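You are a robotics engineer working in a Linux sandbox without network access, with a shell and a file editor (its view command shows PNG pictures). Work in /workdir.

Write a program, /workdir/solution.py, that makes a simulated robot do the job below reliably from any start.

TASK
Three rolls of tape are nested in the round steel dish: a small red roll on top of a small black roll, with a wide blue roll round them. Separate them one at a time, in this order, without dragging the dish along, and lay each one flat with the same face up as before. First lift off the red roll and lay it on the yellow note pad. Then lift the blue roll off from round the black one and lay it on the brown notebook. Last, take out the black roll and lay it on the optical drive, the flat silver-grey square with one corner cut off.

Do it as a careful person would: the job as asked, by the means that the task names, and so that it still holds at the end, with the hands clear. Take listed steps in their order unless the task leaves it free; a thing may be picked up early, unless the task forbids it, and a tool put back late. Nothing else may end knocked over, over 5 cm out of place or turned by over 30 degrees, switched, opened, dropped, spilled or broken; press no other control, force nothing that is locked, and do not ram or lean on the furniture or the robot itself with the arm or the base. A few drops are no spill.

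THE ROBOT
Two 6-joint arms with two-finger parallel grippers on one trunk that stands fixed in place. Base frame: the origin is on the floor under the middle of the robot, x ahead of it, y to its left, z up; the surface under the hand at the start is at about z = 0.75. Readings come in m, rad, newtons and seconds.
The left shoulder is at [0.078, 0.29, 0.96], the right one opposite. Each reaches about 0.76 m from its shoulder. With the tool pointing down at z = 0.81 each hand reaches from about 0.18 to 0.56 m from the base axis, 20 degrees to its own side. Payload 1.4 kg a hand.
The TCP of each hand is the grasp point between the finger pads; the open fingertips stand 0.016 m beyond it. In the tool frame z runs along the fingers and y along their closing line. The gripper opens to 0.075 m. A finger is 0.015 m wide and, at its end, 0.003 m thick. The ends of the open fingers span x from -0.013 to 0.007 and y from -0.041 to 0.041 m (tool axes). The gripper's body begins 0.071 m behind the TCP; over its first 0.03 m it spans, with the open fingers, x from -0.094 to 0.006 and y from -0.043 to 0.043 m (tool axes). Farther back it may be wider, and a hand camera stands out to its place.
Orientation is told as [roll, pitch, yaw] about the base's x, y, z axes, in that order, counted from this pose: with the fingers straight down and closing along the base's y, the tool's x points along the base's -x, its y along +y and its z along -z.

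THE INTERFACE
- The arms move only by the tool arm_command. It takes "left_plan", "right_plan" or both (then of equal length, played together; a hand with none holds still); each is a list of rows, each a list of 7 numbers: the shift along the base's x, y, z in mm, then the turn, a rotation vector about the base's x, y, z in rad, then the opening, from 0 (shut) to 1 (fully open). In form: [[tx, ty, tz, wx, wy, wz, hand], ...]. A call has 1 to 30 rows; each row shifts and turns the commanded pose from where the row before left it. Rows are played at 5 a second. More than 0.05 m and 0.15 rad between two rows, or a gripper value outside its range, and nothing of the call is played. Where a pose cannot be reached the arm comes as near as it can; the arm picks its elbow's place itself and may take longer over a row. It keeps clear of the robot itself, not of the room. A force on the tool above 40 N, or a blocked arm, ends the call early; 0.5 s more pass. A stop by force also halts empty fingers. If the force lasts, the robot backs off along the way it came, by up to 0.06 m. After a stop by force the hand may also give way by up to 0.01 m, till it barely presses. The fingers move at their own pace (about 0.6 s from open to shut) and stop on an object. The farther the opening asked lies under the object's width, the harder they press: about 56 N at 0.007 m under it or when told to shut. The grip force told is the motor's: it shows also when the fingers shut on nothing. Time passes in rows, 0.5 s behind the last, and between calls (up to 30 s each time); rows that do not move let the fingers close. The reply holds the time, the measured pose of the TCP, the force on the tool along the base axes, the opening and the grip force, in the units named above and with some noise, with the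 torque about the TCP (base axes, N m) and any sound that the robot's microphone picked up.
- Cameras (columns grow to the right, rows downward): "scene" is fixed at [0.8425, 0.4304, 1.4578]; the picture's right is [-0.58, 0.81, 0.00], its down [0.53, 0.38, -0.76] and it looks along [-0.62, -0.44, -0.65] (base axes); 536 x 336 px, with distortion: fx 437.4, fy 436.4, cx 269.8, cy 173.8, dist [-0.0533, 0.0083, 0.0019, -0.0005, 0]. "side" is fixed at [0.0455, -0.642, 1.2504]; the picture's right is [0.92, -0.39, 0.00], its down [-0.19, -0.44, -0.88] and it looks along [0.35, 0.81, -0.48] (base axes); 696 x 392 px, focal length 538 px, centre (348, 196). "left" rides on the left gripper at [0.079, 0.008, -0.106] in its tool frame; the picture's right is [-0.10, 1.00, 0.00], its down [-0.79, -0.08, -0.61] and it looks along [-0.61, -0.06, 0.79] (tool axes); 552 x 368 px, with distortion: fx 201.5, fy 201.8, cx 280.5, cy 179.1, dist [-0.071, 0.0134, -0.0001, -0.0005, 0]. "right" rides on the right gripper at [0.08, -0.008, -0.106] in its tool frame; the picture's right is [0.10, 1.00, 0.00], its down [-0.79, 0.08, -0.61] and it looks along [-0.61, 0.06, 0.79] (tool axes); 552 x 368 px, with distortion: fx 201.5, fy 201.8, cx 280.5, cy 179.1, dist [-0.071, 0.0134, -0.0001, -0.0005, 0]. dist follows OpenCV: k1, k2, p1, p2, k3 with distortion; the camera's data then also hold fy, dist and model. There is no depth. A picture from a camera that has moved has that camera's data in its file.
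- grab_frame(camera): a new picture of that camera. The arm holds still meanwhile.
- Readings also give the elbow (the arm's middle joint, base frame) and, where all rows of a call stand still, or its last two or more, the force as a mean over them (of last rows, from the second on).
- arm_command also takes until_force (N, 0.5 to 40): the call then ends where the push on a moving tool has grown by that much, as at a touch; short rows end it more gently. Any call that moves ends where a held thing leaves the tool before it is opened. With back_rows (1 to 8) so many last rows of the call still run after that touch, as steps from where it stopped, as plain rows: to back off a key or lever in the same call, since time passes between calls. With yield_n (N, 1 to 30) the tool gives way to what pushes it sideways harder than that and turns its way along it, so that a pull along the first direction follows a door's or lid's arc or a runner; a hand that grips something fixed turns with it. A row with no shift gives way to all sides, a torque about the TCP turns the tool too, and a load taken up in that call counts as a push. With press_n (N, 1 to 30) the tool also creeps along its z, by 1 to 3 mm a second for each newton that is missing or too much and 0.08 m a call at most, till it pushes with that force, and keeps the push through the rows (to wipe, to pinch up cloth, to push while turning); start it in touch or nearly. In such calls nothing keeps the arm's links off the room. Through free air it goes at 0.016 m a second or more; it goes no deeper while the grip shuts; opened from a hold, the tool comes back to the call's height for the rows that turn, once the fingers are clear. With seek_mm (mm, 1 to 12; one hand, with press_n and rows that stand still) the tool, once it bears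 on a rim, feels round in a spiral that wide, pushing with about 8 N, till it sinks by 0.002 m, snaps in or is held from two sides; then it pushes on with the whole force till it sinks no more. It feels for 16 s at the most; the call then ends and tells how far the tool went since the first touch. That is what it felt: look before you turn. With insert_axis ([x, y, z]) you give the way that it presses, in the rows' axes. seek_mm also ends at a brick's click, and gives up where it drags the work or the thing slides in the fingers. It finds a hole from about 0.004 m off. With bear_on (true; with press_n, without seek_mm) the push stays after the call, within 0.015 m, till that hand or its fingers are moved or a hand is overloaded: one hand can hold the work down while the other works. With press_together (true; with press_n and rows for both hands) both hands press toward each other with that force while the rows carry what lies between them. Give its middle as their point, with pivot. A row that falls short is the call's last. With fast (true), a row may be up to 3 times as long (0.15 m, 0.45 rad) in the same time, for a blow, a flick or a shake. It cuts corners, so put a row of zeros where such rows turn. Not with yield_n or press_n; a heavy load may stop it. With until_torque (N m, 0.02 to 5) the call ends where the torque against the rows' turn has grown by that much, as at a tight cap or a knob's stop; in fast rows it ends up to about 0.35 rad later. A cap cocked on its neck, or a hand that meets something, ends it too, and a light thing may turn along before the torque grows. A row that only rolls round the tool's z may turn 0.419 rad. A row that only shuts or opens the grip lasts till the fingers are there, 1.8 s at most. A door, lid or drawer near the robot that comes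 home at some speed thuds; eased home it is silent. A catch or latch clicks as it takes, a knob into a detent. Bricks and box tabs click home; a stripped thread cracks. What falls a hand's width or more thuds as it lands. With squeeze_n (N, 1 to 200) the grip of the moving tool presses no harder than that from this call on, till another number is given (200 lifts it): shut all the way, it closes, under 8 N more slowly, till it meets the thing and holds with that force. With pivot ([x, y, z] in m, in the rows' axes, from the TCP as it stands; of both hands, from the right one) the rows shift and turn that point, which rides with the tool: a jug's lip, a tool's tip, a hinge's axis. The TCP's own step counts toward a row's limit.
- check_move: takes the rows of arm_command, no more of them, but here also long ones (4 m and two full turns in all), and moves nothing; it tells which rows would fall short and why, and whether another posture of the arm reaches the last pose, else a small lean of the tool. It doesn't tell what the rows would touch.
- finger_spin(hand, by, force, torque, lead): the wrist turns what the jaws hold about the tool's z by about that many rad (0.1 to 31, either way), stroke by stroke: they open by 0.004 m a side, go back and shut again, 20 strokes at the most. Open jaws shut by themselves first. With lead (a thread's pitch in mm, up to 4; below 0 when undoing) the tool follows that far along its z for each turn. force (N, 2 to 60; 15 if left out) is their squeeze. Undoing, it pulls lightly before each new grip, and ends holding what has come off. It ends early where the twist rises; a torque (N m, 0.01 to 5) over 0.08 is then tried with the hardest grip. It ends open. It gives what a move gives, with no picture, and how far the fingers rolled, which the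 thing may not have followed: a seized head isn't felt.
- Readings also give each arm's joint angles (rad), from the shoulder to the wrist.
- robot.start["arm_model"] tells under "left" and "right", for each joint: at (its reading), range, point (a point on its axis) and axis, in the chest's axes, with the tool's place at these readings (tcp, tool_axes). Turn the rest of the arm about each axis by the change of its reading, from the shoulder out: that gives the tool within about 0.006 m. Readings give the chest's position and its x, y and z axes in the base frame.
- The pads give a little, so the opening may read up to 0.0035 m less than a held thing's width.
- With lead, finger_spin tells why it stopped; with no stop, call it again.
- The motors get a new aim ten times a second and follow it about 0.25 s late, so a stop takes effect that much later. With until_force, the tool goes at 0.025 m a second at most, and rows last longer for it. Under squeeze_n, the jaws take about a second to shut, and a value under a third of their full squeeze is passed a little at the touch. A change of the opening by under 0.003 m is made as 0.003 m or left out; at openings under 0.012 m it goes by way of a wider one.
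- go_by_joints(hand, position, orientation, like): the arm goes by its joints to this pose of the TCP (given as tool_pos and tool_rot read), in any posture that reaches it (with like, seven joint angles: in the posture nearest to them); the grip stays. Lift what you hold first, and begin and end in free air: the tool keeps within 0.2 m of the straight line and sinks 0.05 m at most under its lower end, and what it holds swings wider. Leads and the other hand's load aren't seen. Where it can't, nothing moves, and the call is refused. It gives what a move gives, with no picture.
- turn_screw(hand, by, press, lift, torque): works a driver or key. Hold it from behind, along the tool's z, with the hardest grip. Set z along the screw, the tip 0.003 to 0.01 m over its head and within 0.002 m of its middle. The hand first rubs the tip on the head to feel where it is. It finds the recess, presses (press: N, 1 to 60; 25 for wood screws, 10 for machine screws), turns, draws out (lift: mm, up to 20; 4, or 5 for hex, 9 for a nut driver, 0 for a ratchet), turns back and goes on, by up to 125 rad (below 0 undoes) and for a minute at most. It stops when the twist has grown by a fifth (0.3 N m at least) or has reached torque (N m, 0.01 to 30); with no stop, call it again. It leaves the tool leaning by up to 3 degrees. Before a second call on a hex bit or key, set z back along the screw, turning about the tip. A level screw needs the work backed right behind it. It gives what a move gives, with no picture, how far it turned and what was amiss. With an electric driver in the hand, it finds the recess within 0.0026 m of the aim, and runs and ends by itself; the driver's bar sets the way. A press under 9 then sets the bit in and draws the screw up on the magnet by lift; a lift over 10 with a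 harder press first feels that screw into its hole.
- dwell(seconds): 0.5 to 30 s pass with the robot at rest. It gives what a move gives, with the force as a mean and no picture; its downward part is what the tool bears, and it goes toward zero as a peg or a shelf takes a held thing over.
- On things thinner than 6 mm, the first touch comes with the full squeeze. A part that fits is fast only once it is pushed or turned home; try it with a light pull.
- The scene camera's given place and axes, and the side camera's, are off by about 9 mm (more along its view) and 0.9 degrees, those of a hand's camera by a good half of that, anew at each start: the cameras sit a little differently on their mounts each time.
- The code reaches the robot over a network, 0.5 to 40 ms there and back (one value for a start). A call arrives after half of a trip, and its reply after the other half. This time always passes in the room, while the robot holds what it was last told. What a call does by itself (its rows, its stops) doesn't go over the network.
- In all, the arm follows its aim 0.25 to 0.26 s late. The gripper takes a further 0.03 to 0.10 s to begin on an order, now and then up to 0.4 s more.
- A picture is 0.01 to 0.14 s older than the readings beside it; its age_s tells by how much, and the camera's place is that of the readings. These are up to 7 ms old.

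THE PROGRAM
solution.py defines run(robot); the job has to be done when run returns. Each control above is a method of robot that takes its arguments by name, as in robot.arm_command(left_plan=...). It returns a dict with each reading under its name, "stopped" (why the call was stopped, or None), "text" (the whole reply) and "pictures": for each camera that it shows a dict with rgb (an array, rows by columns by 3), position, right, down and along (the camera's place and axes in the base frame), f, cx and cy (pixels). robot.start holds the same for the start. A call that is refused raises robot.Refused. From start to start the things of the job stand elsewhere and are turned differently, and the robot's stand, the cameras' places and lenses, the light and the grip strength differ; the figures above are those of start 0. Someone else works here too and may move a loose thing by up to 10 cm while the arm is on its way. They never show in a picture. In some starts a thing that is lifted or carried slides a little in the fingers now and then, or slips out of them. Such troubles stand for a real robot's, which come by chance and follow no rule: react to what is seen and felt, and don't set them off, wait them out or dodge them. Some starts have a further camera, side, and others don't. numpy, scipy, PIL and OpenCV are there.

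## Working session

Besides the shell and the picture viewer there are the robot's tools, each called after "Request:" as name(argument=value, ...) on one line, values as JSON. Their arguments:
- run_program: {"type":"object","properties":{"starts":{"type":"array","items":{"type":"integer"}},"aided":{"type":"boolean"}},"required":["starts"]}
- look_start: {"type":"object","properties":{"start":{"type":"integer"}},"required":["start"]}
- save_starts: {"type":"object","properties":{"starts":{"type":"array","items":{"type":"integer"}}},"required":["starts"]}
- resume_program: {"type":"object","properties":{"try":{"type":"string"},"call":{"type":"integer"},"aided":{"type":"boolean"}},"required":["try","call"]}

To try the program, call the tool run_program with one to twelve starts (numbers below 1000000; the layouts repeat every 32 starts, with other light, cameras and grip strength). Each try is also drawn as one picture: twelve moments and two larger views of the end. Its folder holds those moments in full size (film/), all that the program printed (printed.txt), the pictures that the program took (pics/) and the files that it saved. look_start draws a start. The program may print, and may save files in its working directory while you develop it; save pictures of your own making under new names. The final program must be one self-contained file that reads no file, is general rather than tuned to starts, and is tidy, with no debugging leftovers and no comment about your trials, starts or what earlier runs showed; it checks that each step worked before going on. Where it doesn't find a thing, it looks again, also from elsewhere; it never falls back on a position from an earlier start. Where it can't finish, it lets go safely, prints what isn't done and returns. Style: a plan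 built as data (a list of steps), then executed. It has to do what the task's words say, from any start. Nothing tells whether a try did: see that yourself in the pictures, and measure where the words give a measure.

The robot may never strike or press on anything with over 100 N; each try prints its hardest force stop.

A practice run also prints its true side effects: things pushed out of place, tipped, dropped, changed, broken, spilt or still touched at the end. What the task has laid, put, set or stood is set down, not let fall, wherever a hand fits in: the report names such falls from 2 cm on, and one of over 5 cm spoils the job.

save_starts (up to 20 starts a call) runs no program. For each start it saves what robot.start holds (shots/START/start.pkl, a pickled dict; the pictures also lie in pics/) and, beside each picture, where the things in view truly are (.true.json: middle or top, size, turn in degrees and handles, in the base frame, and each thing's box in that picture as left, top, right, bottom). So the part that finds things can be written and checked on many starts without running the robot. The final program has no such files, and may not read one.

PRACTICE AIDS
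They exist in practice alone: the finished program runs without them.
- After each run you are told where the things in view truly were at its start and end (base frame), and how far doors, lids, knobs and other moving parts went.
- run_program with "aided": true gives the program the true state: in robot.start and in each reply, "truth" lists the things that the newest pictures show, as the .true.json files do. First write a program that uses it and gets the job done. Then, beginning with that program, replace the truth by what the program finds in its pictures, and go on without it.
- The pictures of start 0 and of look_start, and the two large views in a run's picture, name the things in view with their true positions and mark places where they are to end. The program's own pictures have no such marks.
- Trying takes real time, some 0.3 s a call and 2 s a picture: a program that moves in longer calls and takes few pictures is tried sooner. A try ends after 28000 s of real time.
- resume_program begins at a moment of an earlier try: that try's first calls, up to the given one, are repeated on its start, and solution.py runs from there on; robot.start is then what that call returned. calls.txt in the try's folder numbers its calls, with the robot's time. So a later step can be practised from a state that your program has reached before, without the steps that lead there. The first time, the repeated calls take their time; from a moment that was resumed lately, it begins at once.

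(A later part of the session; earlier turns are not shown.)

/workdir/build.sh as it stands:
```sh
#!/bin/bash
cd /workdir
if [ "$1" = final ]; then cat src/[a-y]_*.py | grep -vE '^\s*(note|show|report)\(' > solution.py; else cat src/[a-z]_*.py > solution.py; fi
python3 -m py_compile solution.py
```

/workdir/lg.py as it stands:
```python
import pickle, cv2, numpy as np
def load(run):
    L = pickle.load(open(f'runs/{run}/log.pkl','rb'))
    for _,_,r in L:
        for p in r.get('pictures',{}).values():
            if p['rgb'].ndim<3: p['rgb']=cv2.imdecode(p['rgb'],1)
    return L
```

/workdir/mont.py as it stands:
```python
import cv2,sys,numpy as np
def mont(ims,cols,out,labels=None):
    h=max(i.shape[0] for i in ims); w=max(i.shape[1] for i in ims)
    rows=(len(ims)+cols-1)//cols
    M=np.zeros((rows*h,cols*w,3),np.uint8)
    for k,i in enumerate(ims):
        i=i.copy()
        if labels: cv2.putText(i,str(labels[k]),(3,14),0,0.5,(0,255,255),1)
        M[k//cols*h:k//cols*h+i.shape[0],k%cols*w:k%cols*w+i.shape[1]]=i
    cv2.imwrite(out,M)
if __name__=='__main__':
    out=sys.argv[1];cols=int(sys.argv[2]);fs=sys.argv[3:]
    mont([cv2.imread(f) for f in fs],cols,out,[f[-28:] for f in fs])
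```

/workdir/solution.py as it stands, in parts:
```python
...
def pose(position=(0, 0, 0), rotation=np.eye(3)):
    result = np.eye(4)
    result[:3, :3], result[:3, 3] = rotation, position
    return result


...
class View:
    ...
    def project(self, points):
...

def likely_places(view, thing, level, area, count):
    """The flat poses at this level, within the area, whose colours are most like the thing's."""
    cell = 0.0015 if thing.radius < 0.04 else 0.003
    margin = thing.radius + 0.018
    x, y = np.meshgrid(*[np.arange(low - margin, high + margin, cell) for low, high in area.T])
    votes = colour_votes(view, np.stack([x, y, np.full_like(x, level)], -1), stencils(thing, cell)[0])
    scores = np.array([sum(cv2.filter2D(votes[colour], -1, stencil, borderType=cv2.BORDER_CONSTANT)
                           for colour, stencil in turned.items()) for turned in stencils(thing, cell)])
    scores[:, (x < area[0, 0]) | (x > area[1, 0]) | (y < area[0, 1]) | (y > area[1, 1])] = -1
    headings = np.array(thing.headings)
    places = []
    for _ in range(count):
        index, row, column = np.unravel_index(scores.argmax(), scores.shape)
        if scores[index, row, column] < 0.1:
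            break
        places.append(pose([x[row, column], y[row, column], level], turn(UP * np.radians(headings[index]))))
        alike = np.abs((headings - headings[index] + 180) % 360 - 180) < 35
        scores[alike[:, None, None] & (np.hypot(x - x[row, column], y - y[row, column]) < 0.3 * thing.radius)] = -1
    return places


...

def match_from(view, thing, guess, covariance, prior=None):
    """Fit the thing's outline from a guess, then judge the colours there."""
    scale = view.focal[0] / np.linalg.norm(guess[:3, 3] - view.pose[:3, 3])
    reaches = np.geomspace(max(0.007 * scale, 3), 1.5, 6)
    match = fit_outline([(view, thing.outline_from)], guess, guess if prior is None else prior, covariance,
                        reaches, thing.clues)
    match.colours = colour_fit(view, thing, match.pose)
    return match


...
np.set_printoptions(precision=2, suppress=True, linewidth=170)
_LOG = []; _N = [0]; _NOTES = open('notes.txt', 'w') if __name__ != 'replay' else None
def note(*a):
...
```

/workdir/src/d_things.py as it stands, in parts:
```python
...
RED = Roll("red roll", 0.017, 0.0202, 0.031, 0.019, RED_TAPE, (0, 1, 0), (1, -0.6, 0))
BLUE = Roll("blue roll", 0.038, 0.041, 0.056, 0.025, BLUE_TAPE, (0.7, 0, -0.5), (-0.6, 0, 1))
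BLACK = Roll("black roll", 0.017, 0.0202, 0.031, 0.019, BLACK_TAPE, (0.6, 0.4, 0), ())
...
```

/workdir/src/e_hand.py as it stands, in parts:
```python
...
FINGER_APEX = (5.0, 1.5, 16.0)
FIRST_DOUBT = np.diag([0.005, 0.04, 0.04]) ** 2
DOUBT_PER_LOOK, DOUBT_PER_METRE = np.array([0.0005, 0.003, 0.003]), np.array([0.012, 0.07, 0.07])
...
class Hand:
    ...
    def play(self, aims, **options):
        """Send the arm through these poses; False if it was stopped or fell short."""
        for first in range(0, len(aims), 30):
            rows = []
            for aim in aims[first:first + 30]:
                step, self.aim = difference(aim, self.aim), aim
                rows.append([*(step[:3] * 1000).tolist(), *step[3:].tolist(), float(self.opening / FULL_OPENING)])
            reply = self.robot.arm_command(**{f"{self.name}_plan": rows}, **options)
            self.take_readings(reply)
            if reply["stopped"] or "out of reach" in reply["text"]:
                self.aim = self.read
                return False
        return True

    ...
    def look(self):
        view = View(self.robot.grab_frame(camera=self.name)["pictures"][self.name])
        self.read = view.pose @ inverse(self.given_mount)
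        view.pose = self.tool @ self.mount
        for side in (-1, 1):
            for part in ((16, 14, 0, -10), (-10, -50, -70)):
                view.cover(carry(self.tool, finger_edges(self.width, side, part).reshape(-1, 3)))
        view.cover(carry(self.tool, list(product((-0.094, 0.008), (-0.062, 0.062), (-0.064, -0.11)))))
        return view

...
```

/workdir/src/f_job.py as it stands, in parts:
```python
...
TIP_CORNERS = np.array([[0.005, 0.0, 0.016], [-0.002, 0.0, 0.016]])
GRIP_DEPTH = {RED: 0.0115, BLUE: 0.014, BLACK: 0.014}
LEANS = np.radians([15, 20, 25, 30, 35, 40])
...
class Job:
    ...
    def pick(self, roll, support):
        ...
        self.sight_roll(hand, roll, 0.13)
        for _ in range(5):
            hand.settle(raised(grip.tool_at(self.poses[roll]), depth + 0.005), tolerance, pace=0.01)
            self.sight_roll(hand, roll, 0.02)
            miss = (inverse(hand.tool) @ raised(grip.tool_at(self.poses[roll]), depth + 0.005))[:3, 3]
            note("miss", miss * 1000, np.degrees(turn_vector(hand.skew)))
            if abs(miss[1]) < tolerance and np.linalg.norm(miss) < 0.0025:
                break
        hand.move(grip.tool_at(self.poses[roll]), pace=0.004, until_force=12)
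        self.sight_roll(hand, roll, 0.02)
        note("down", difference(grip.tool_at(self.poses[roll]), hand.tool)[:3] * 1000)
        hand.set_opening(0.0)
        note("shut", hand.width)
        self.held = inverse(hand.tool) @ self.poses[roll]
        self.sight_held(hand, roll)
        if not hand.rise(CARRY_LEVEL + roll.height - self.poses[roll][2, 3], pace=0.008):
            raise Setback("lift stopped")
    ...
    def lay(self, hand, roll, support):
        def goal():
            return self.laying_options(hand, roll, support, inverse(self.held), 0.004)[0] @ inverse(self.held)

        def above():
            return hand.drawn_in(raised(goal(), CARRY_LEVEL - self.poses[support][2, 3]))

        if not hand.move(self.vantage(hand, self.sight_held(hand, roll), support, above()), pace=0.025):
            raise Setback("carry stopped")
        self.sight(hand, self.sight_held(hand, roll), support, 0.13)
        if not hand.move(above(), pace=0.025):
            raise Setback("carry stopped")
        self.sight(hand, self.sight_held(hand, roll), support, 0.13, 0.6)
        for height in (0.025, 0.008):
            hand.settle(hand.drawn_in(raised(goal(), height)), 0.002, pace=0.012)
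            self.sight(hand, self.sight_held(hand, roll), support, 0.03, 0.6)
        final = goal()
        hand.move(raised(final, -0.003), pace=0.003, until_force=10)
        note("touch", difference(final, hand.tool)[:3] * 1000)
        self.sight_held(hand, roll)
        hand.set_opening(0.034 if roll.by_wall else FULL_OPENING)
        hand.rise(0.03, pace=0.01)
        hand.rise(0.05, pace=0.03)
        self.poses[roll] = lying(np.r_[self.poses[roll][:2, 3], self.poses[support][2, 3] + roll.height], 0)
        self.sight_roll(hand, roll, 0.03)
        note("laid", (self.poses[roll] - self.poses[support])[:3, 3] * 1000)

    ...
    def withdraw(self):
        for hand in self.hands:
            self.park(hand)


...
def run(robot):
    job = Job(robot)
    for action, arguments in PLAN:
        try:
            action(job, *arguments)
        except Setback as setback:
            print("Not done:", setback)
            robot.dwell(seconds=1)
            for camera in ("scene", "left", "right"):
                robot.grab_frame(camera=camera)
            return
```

View /workdir/runs/008_start1/film.png

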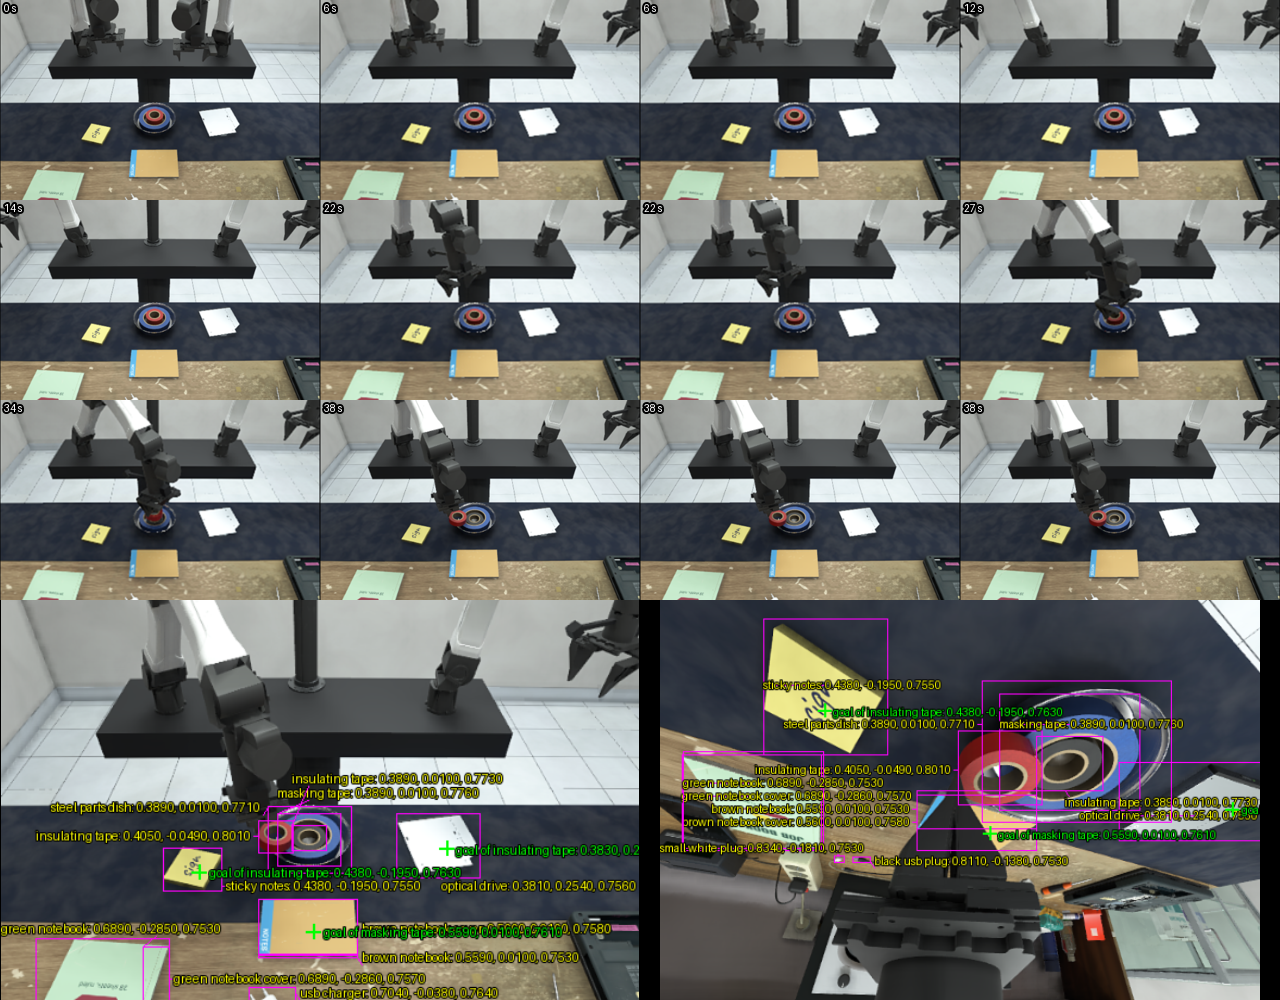

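```bash
cd /workdir; ls runs/008_start5/film; python3 mont.py v/m.png 2 runs/008_start3/ov/081_black.jpg runs/008_start5/ov/094_black.jpg runs/008_start5/ov/096_black.jpg runs/008_start5/ov/098_black.jpg; grep -A3 calib runs/008_start[35]/notes.txt | cut -c1-200; python3 - <<'E'
from lg import *
L=load('008_start5')
np.set_printoptions(precision=3,suppress=True,linewidth=200)
for n in range(87,100):
    name,k,r=L[n]
    if name=='arm_command': print(n,np.sum(k['left_plan'],0)[:6],len(k['left_plan']),np.array(r['left_tool_pos']),np.array(r['left_force']),np.array(r['left_joint angles']))
E
```

```text
00_0s.png
01_12s.png
02_14s.png
03_28s.png
04_41s.png
05_54s.png
06_60s.png
07_70s.png
08_87s.png
09_98s.png
10_104s.png
11_109s.png
runs/008_start3/notes.txt:5 calib left 0.9659 [ 3.06  0.51 -4.95  3.62 -1.25  0.93]
runs/008_start3/notes.txt:10 calib right 0.9675 [ 3.66  4.43 -1.23 -3.67  7.16 -3.84]
runs/008_start3/notes.txt-14   see red roll [1.   0.93 0.83]
runs/008_start3/notes.txt-14     at [0.347, 0.023, 0.802] MOVE d [-24.51  11.65] err [-2.6  6. ] lift -6.3 skew [-1.54  0.83] sd [1.7 0.9 1. ]
runs/008_start3/notes.txt-14 grip red roll right 2.162 48.34 [-3.55  0.    5.25] 15
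--
runs/008_start5/notes.txt:5 calib left 0.9728 [ 9.31 -2.76 -8.02 -2.57  1.07 -2.27]
runs/008_start5/notes.txt:10 calib right 0.9608 [ -2.88  -4.01  -0.59 -18.56  -4.07   4.89]
runs/008_start5/notes.txt-13   see red roll [1.   0.95 0.88]
runs/008_start5/notes.txt-13     at [0.348, -0.13, 0.802] MOVE d [10.62 -4.9 ] err [-2.3  1. ] lift -3.2 skew [-1.04 -0.26] sd [1.6 0.8 0.8]
runs/008_start5/notes.txt-13 grip red roll right 1.671 30.58 [-3.55  0.    5.25] 15
87 [-3.202 -3.616  5.072 -0.012  0.001 -0.006] 1 [ 0.34  -0.14   0.813] [-3.4  3.8 -2.3] [ 1.002  1.007  0.     0.986  0.843  1.562 -0.007]
88 [ 1.492  2.457 -0.095 -0.004  0.001  0.005] 1 [ 0.342 -0.139  0.813] [  7.3 -10.    0.1] [ 0.998  0.998  0.     1.002  0.829  1.56  -0.005]
89 [-1.86  -3.255  4.035 -0.005 -0.002 -0.006] 1 [ 0.34  -0.141  0.816] [ 3.  -4.1 -1.9] [ 1.002  0.993  0.     1.     0.833  1.56  -0.003]
91 [-2.036 -0.655 -9.588  0.014  0.013 -0.002] 2 [ 0.341 -0.143  0.819] [-6.1 11.2 -0.2] [ 1.004  1.     0.     0.977  0.846  1.559 -0.003]
92 [-1.976  3.436 -8.122  0.01   0.006  0.   ] 2 [ 0.339 -0.142  0.812] [-3.5  4.9  1. ] [ 1.004  1.004  0.     0.995  0.829  1.557 -0.002]
93 [ 2.852 -3.076 12.477 -0.017 -0.014 -0.008] 2 [ 0.339 -0.141  0.815] [-3.   3.3 -0.7] [ 1.004  1.002  0.     0.99   0.84   1.557 -0.007]
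95 [ -3.947   2.994 -30.931   0.014   0.013   0.007] 11 [ 0.34  -0.142  0.811] [-3.1  3.3  0.5] [ 1.004  1.007  0.     0.997  0.824  1.557 -0.005]
97 [0. 0. 0. 0. 0. 0.] 1 [ 0.34  -0.144  0.811] [ 0.7  0.  -1.2] [ 1.004  1.012  0.     0.988  0.824  1.557 -0.005]
99 [ 1.642 -2.581 47.722 -0.012 -0.007  0.   ] 8 [ 0.339 -0.143  0.847] [-0.3  0.2 -1.7] [ 1.004  0.997  0.     0.873  0.967  1.555 -0.005]
```

View /workdir/v/m.png

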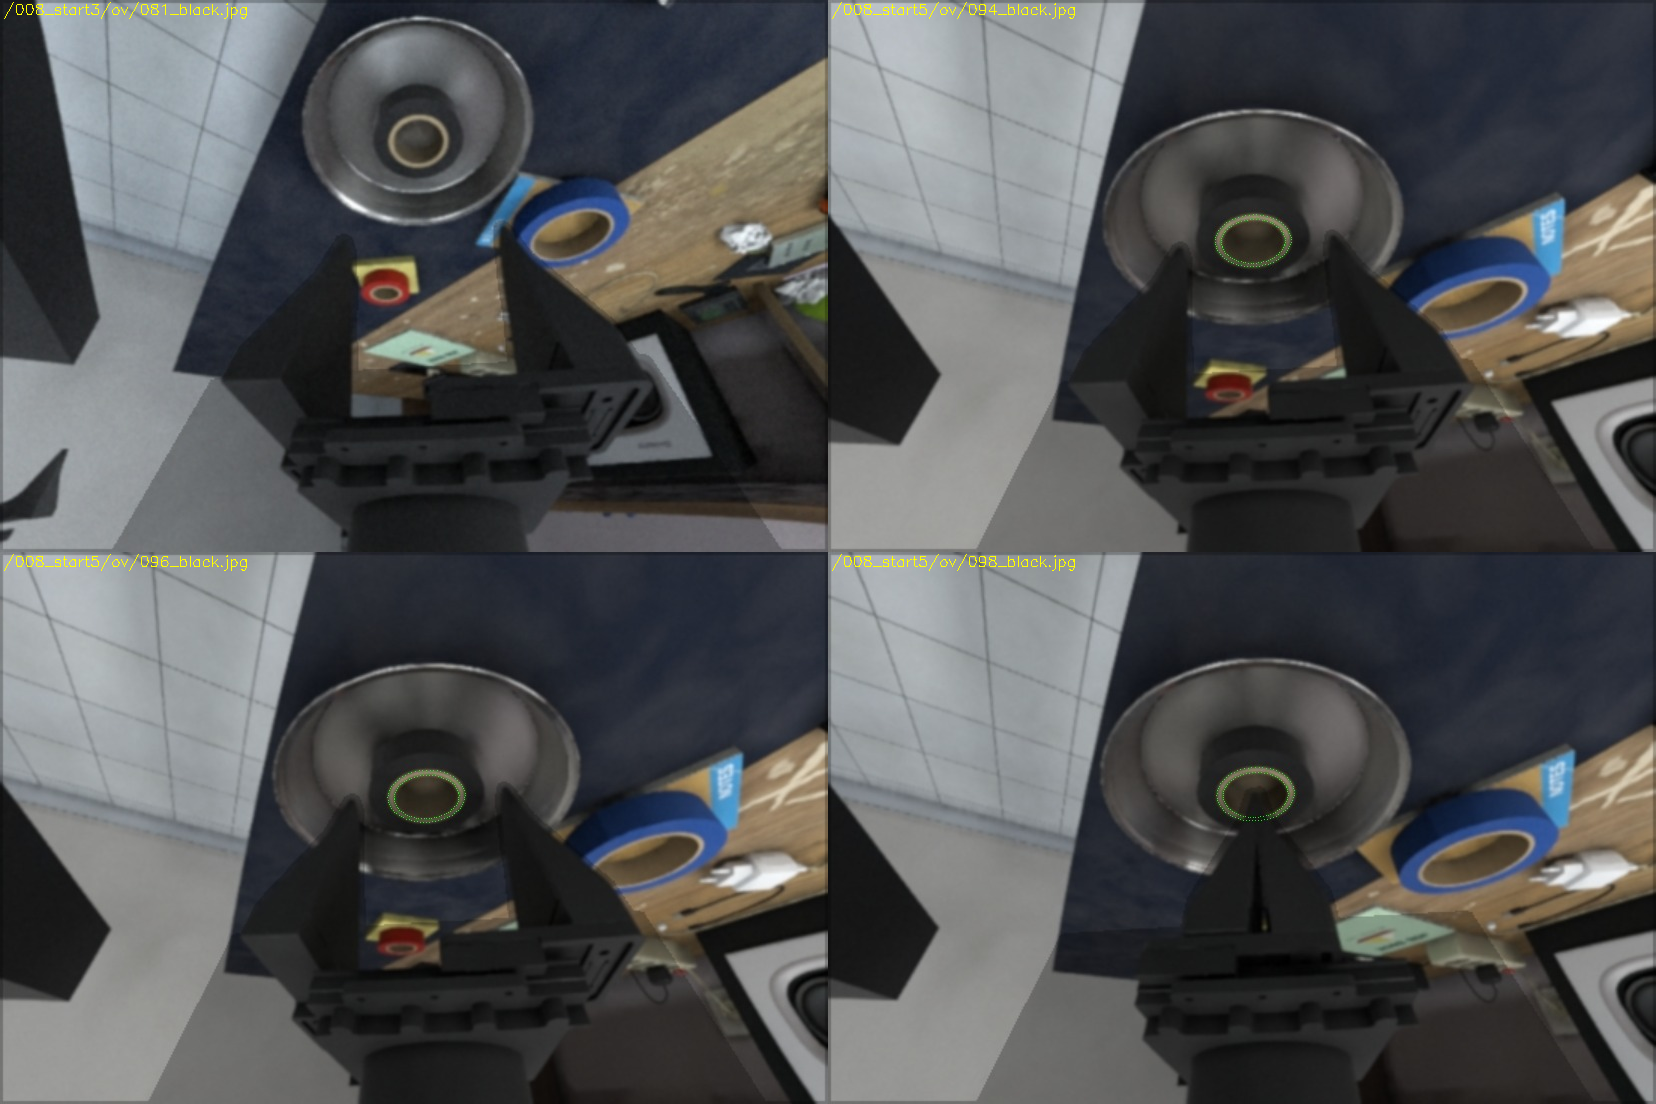

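```bash
cd /workdir; python3 - <<'E'
from lg import *
np.set_printoptions(precision=2,suppress=True,linewidth=200)
L=load('008_start3')
im=list(L[81][2]['pictures'].values())[0]['rgb']
b=cv2.GaussianBlur(np.float32(im),(0,0),.6)
hsv=cv2.cvtColor(b/255,cv2.COLOR_RGB2HSV)
for x in range(250,306,2): print(x,b[94,x].round(),hsv[94,x])
import pickle
for s in range(0,40,1):
    d=pickle.load(open(f'shots/{s}/start.pkl','rb'))
    o=[]
    for c in ('left','right'):
        im=np.float32(d['pictures'][c]['rgb']); h,w=im.shape[:2]
        m=np.median(im[int(h*.80):int(h*.86),int(w*.42):int(w*.6)].reshape(-1,3),0); o.append(m)
    if s<14: print(s,im.shape,d['pictures']['scene']['rgb'].shape,np.array(d['pictures']['scene']['position']),*o)
E
```

```text
250 [45. 46. 48.] [223.69   0.08   0.19]
252 [43. 44. 48.] [230.12   0.11   0.19]
254 [39. 41. 44.] [220.71   0.12   0.17]
256 [42. 42. 44.] [246.66   0.04   0.17]
258 [81. 78. 67.] [44.49  0.17  0.32]
260 [153. 144. 122.] [42.99  0.2   0.6 ]
262 [126. 116.  96.] [40.08  0.24  0.49]
264 [81. 76. 64.] [41.45  0.21  0.32]
266 [75. 72. 64.] [41.49  0.15  0.29]
268 [71. 69. 65.] [40.23  0.09  0.28]
270 [65. 66. 63.] [68.73  0.04  0.26]
272 [67. 67. 65.] [39.56  0.03  0.26]
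274 [69. 67. 66.] [24.91  0.04  0.27]
276 [70. 68. 65.] [30.52  0.07  0.27]
278 [67. 66. 62.] [55.12  0.07  0.26]
280 [67. 66. 64.] [38.22  0.06  0.26]
282 [64. 63. 61.] [50.53  0.04  0.25]
284 [59. 59. 57.] [41.15  0.05  0.23]
286 [54. 52. 49.] [37.12  0.1   0.21]
288 [50. 47. 41.] [37.18  0.18  0.2 ]
290 [41. 39. 30.] [47.7   0.28  0.16]
292 [42. 37. 28.] [40.51  0.34  0.16]
294 [55. 49. 37.] [38.9   0.34  0.22]
296 [138. 130. 109.] [43.21  0.21  0.54]
298 [118. 112.  96.] [43.16  0.19  0.46]
300 [51. 50. 48.] [51.79  0.05  0.2 ]
302 [46. 46. 49.] [240.8    0.07   0.19]
304 [45. 47. 48.] [201.93   0.07   0.19]
0 (368, 552, 3) (336, 536, 3) [0.84 0.43 1.46] [45. 48. 49.] [33. 36. 35.]
1 (368, 552, 3) (336, 536, 3) [0.99 0.02 1.41] [52. 54. 54.] [66. 68. 66.]
2 (368, 552, 3) (336, 536, 3) [0.88 0.01 1.52] [45.5 46.  43. ] [47. 45. 40.]
3 (368, 552, 3) (336, 536, 3) [0.87 0.42 1.36] [43. 46. 47.] [43. 46. 50.]
4 (368, 552, 3) (336, 536, 3) [ 0.82 -0.85  1.76] [45. 46. 44.] [44. 46. 45.]
5 (368, 552, 3) (336, 536, 3) [ 0.9  -0.41  1.48] [44. 45. 44.] [42. 42. 43.]
6 (368, 552, 3) (336, 536, 3) [ 0.9  -0.26  1.47] [50. 48. 45.] [39.5 40.  39. ]
7 (368, 552, 3) (336, 536, 3) [0.72 0.22 1.54] [32. 34. 34.] [51. 55. 54.]
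8 (368, 552, 3) (336, 536, 3) [ 1.   -0.04  1.48] [45. 45. 43.] [54. 52. 48.]
9 (368, 552, 3) (336, 536, 3) [ 1.02 -0.24  1.47] [31. 31. 31.] [62. 63. 62.]
10 (368, 552, 3) (336, 536, 3) [0.99 0.38 1.37] [47. 48. 49.] [48. 48. 47.]
11 (368, 552, 3) (336, 536, 3) [ 1.06 -0.3   1.87] [35. 34. 33.] [43. 43. 43.]
12 (368, 552, 3) (336, 536, 3) [1.07 0.19 1.35] [43. 44. 42.] [47. 50. 50.]
13 (368, 552, 3) (336, 536, 3) [ 0.81 -0.5   1.53] [54. 51. 48.] [41. 40. 37.]
```

```bash
cd /workdir; cat > replay.py <<'E'
import sys,os
from lg import *
class End(Exception): pass
class Fake:
    class Refused(Exception): pass
    def __init__(s,L,stop): s.L=L; s.i=0; s.start=L[0][2]; s.stop=stop
    def __getattr__(s,name):
        def call(**k):
            s.i+=1
            if s.i>=len(s.L) or s.i>s.stop: raise End()
            assert s.L[s.i][0]==name,(s.i,s.L[s.i][0],name)
            return s.L[s.i][2]
        return call
def replay(run,stop=9999,src=None,patch=None,quiet=True):
    G={'__name__':'replay'}
    import types; m=types.ModuleType('replay'); sys.modules['replay']=m; G=m.__dict__
    exec(compile(open(src or f'runs/{run}/solution.py').read(),src or f'runs/{run}/solution.py','exec'),G)
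    if quiet: G['_NOTES']=open('/dev/null','w')
    F=Fake(load(run),stop); G['F']=F
    if patch: patch(G)
    try: G['run'](F)
    except End: pass
    return G
E
python3 - <<'E'
from replay import *
def patch(G):
    mf=G['match_from']; lp=G['likely_places']
    def m(view,thing,guess,cov,prior=None):
        r=mf(view,thing,guess,cov,prior)
        if G['F'].i==81: print(guess[:3,3].round(4),r.pose[:3,3].round(4),r.seen,r.agreement,r.colours, view.project(guess[:3,3]), view.project(r.pose[:3,3]))
        return r
    G['match_from']=m
replay('008_start3',81,patch=patch)
E
grep -n "blue roll" -A1 runs/008_start3/notes.txt | head -8;  grep -n "red roll" -A1 runs/008_start3/notes.txt | grep " at" | cut -c1-150
```

```text
[0.34 0.01 0.78] [0.35 0.   0.79] 1.0 0.18352579115233275 -0.037495524 [281.86 129.07] [283.13 133.66]
[0.32 0.04 0.78] [0.32 0.03 0.78] 1.0 0.37873379030698084 0.5867785 [278.25  92.44] [279.28  97.08]
[0.46 0.05 0.78] [0.46 0.05 0.78] 1.0 0.15834665209118343 0.11638193 [377.98 153.98] [375.79 151.12]
[0.47 0.06 0.78] [0.47 0.06 0.78] 1.0 0.25116859303674227 0.19209759 [385.78 152.74] [387.26 150.83]
[0.47 0.04 0.78] [0.46 0.04 0.78] 0.9513888888888888 0.2586681575995471 0.24106969 [371.36 159.01] [368.75 160.27]
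Not done: the black roll is not where it was
41:46   see blue roll [0.92 0.88 0.99]
42-46     at [0.344, 0.006, 0.789] MOVE d [ -3.15 -16.79] err [ -5.5 -11.2] lift -5.1 skew [2.46 1.3 ] sd [1.1 0.5 0.7]
43:46 grip blue roll left 2.308 -45.98 [ -3.55 -47.2    2.75] 15
44:48   see blue roll [0.92 0.9  0.98]
45-48     at [0.346, 0.005, 0.789] stay d [ 1.29 -0.81] err [ -4.2 -12. ] lift -5.6 skew [2.57 1.24] sd [0.5 0.3 0.3]
46:53   see blue roll [0.84 0.89 0.88]
47-53     at [0.346, 0.005, 0.789] stay d [0.27 0.43] err [ -4.  -11.6] lift -6.1 skew [2.58 1.32] sd [0.4 0.2 0.2]
--
4-14     at [0.347, 0.023, 0.802] MOVE d [-24.51  11.65] err [-2.6  6. ] lift -6.3 skew [-1.54  0.83] sd [1.7 0.9 1. ]
7-16     at [0.346, 0.025, 0.802] stay d [-1.23  2.32] err [-3.8  8.3] lift -6.5 skew [-1.6   0.76] sd [0.7 0.5 0.5]
9-21     at [0.347, 0.025, 0.802] stay d [ 0.91 -0.32] err [-2.9  8. ] lift -6.6 skew [-1.69  0.82] sd [0.5 0.4 0.4]
12-23     at [0.347, 0.025, 0.802] stay d [ 0.37 -0.4 ] err [-2.5  7.6] lift -6.2 skew [-1.78  0.86] sd [0.4 0.3 0.3]
39-41     at [0.456, -0.177, 0.779] stay d [ 0.67 -1.38] err [-0.5  2.8] lift -3.4 skew [-0.79  1.46] sd [0.8 0.6 0.6]
```

```bash
cd /workdir; python3 - <<'E'
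from lg import *
np.set_printoptions(precision=4,suppress=True,linewidth=200)
L=load('008_start3')
for n in range(76,86):
    name,k,r=L[n]
    if name=='arm_command': print(n,len(k['left_plan']),np.array(k['left_plan'][-1]),np.array(r['left_tool_pos']),r['left_tool_rot'],r['clock'],r['text'][-200:].replace('\n','|'))
    elif name=='grab_frame':
        p=list(r['pictures'].values())[0]; print(n,k,np.array(p['position']),np.array(p['along']),p.get('age_s'),r['taken'])
    else: print(n,name,r['left_tool_pos'],r['left_tool_rot'])
print(np.array(L[80][1]['left_plan']).round(2))
E
python3 -c "
from lg import *
from mont import mont
L=load('008_start3')
mont([list(L[n][2]['pictures'].values())[0]['rgb'][...,::-1].copy() for n in (81,84)],2,'v/m.png')"
```

```text
76 1 [0.     0.     0.     0.     0.     0.     0.4533] [ 0.5058 -0.0091  0.7952] [0.011, -0.286, -0.789] 89.5 right_elbow: [0.07, -0.365, 1.2199]|left joints allow a turn about the tool's z of: [1.92, -2.269]|chest position: [0.0001, 0.0, 0.9598]|chest axes: [[1.0, 0.0, 0.0], [0.0, 1.0, 0.0], [0.0, 0.0, 1.0]]
77 5 [ 0.1846 -0.1283  5.1251 -0.0008 -0.0012  0.      0.4533] [ 0.5084 -0.0115  0.8329] [0.014, -0.3, -0.793] 91.1 right_elbow: [0.07, -0.365, 1.2199]|left joints allow a turn about the tool's z of: [1.92, -2.269]|chest position: [0.0001, 0.0, 0.9598]|chest axes: [[1.0, 0.0, 0.0], [0.0, 1.0, 0.0], [0.0, 0.0, 1.0]]
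78 3 [-3.647   2.5365 14.4064  0.0023  0.0033  0.      0.4533] [ 0.4966 -0.0029  0.8817] [0.01, -0.286, -0.791] 92.2 right_elbow: [0.07, -0.365, 1.2199]|left joints allow a turn about the tool's z of: [1.92, -2.269]|chest position: [0.0001, 0.0, 0.9598]|chest axes: [[1.0, 0.0, 0.0], [0.0, 1.0, 0.0], [0.0, 0.0, 1.0]]
79 {'camera': 'left'} [0.4265 0.0782 0.9617] [ 0.5304 -0.6101 -0.5886] 0.103 
80 6 [-17.9455   6.2836  -0.4171  -0.0028  -0.0038  -0.0017   1.    ] [0.3232 0.028  0.8777] [0.011, -0.316, -0.806] 94.0 ight_elbow: [0.07, -0.365, 1.2199]|left joints allow a turn about the tool's z of: [2.094, -2.094]|chest position: [0.0001, 0.0, 0.9598]|chest axes: [[1.0, 0.0, 0.0], [0.0, 1.0, 0.0], [0.0, 0.0, 1.0]]
81 {'camera': 'left'} [0.253  0.1118 0.9546] [ 0.5327 -0.6316 -0.5632] 0.099 
82 dwell [0.3228, 0.0277, 0.8773] [0.011, -0.316, -0.808]
83 {'camera': 'scene'} [0.8652 0.4235 1.3634] [-0.6424 -0.4763 -0.6004] 0.118 
84 {'camera': 'left'} [0.2527 0.1115 0.9543] [ 0.532  -0.6318 -0.5637] 0.105 
85 {'camera': 'right'} [ 0.1625 -0.5002  1.0678] [-0.2366 -0.5461 -0.8036] 0.115 
[[-20.48   0.66  -0.42  -0.    -0.    -0.     1.  ]
 [-32.26   2.59  -0.67  -0.    -0.01  -0.     1.  ]
 [-37.39   5.49  -0.79  -0.01  -0.01  -0.     1.  ]
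 [-36.24   8.04  -0.79  -0.01  -0.01  -0.     1.  ]
 [-29.52   8.68  -0.67  -0.    -0.01  -0.     1.  ]
 [-17.95   6.28  -0.42  -0.    -0.    -0.     1.  ]]
```

View /workdir/v/m.png

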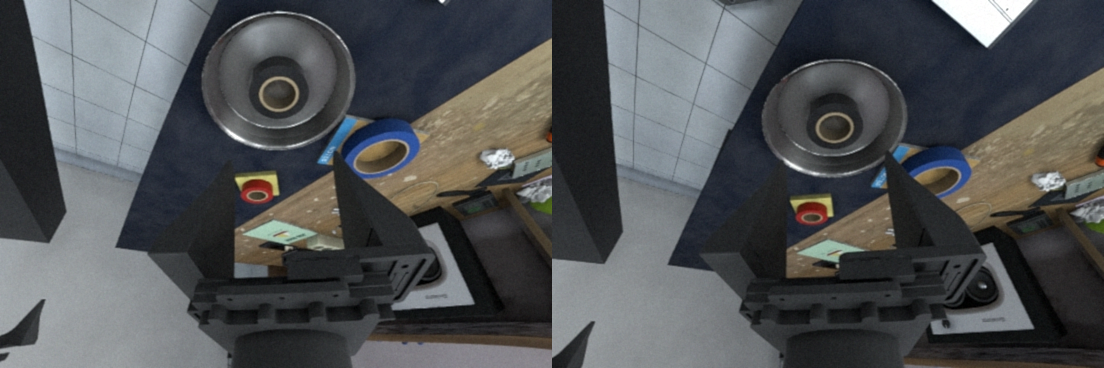

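```bash
cd /workdir; python3 - <<'E'
p='src/e_hand.py'; s=open(p).read()
s=s.replace('''        """Send the arm through these poses; False if it was stopped or fell short."""
''','''        """Send the arm through these poses and let it come to rest; False if it was stopped or fell short."""
        aims = aims + aims[-1:] * 2
''')
s=s.replace("np.diag([0.005, 0.04, 0.04])","np.diag([0.007, 0.04, 0.04])")
open(p,'w').write(s)
p='src/f_job.py'; s=open(p).read()
s=s.replace(", pace=0.004, until_force=12)",", pace=0.006)").replace(", pace=0.003, until_force=10)",", pace=0.004)")
s=s.replace("GRIP_DEPTH = {RED: 0.0115, BLUE: 0.014, BLACK: 0.014}","GRIP_DEPTH = {RED: 0.013, BLUE: 0.015, BLACK: 0.014}")
s=s.replace('''            robot.dwell(seconds=1)
            for camera in ("scene", "left", "right"):
                robot.grab_frame(camera=camera)
''','''            robot.dwell(seconds=1)
            for camera in ("scene", "left", "right"):
                robot.grab_frame(camera=camera)
            job.withdraw()
            robot.grab_frame(camera="scene")
''')
open(p,'w').write(s)
E
./build.sh
```

```text
(no output)
```

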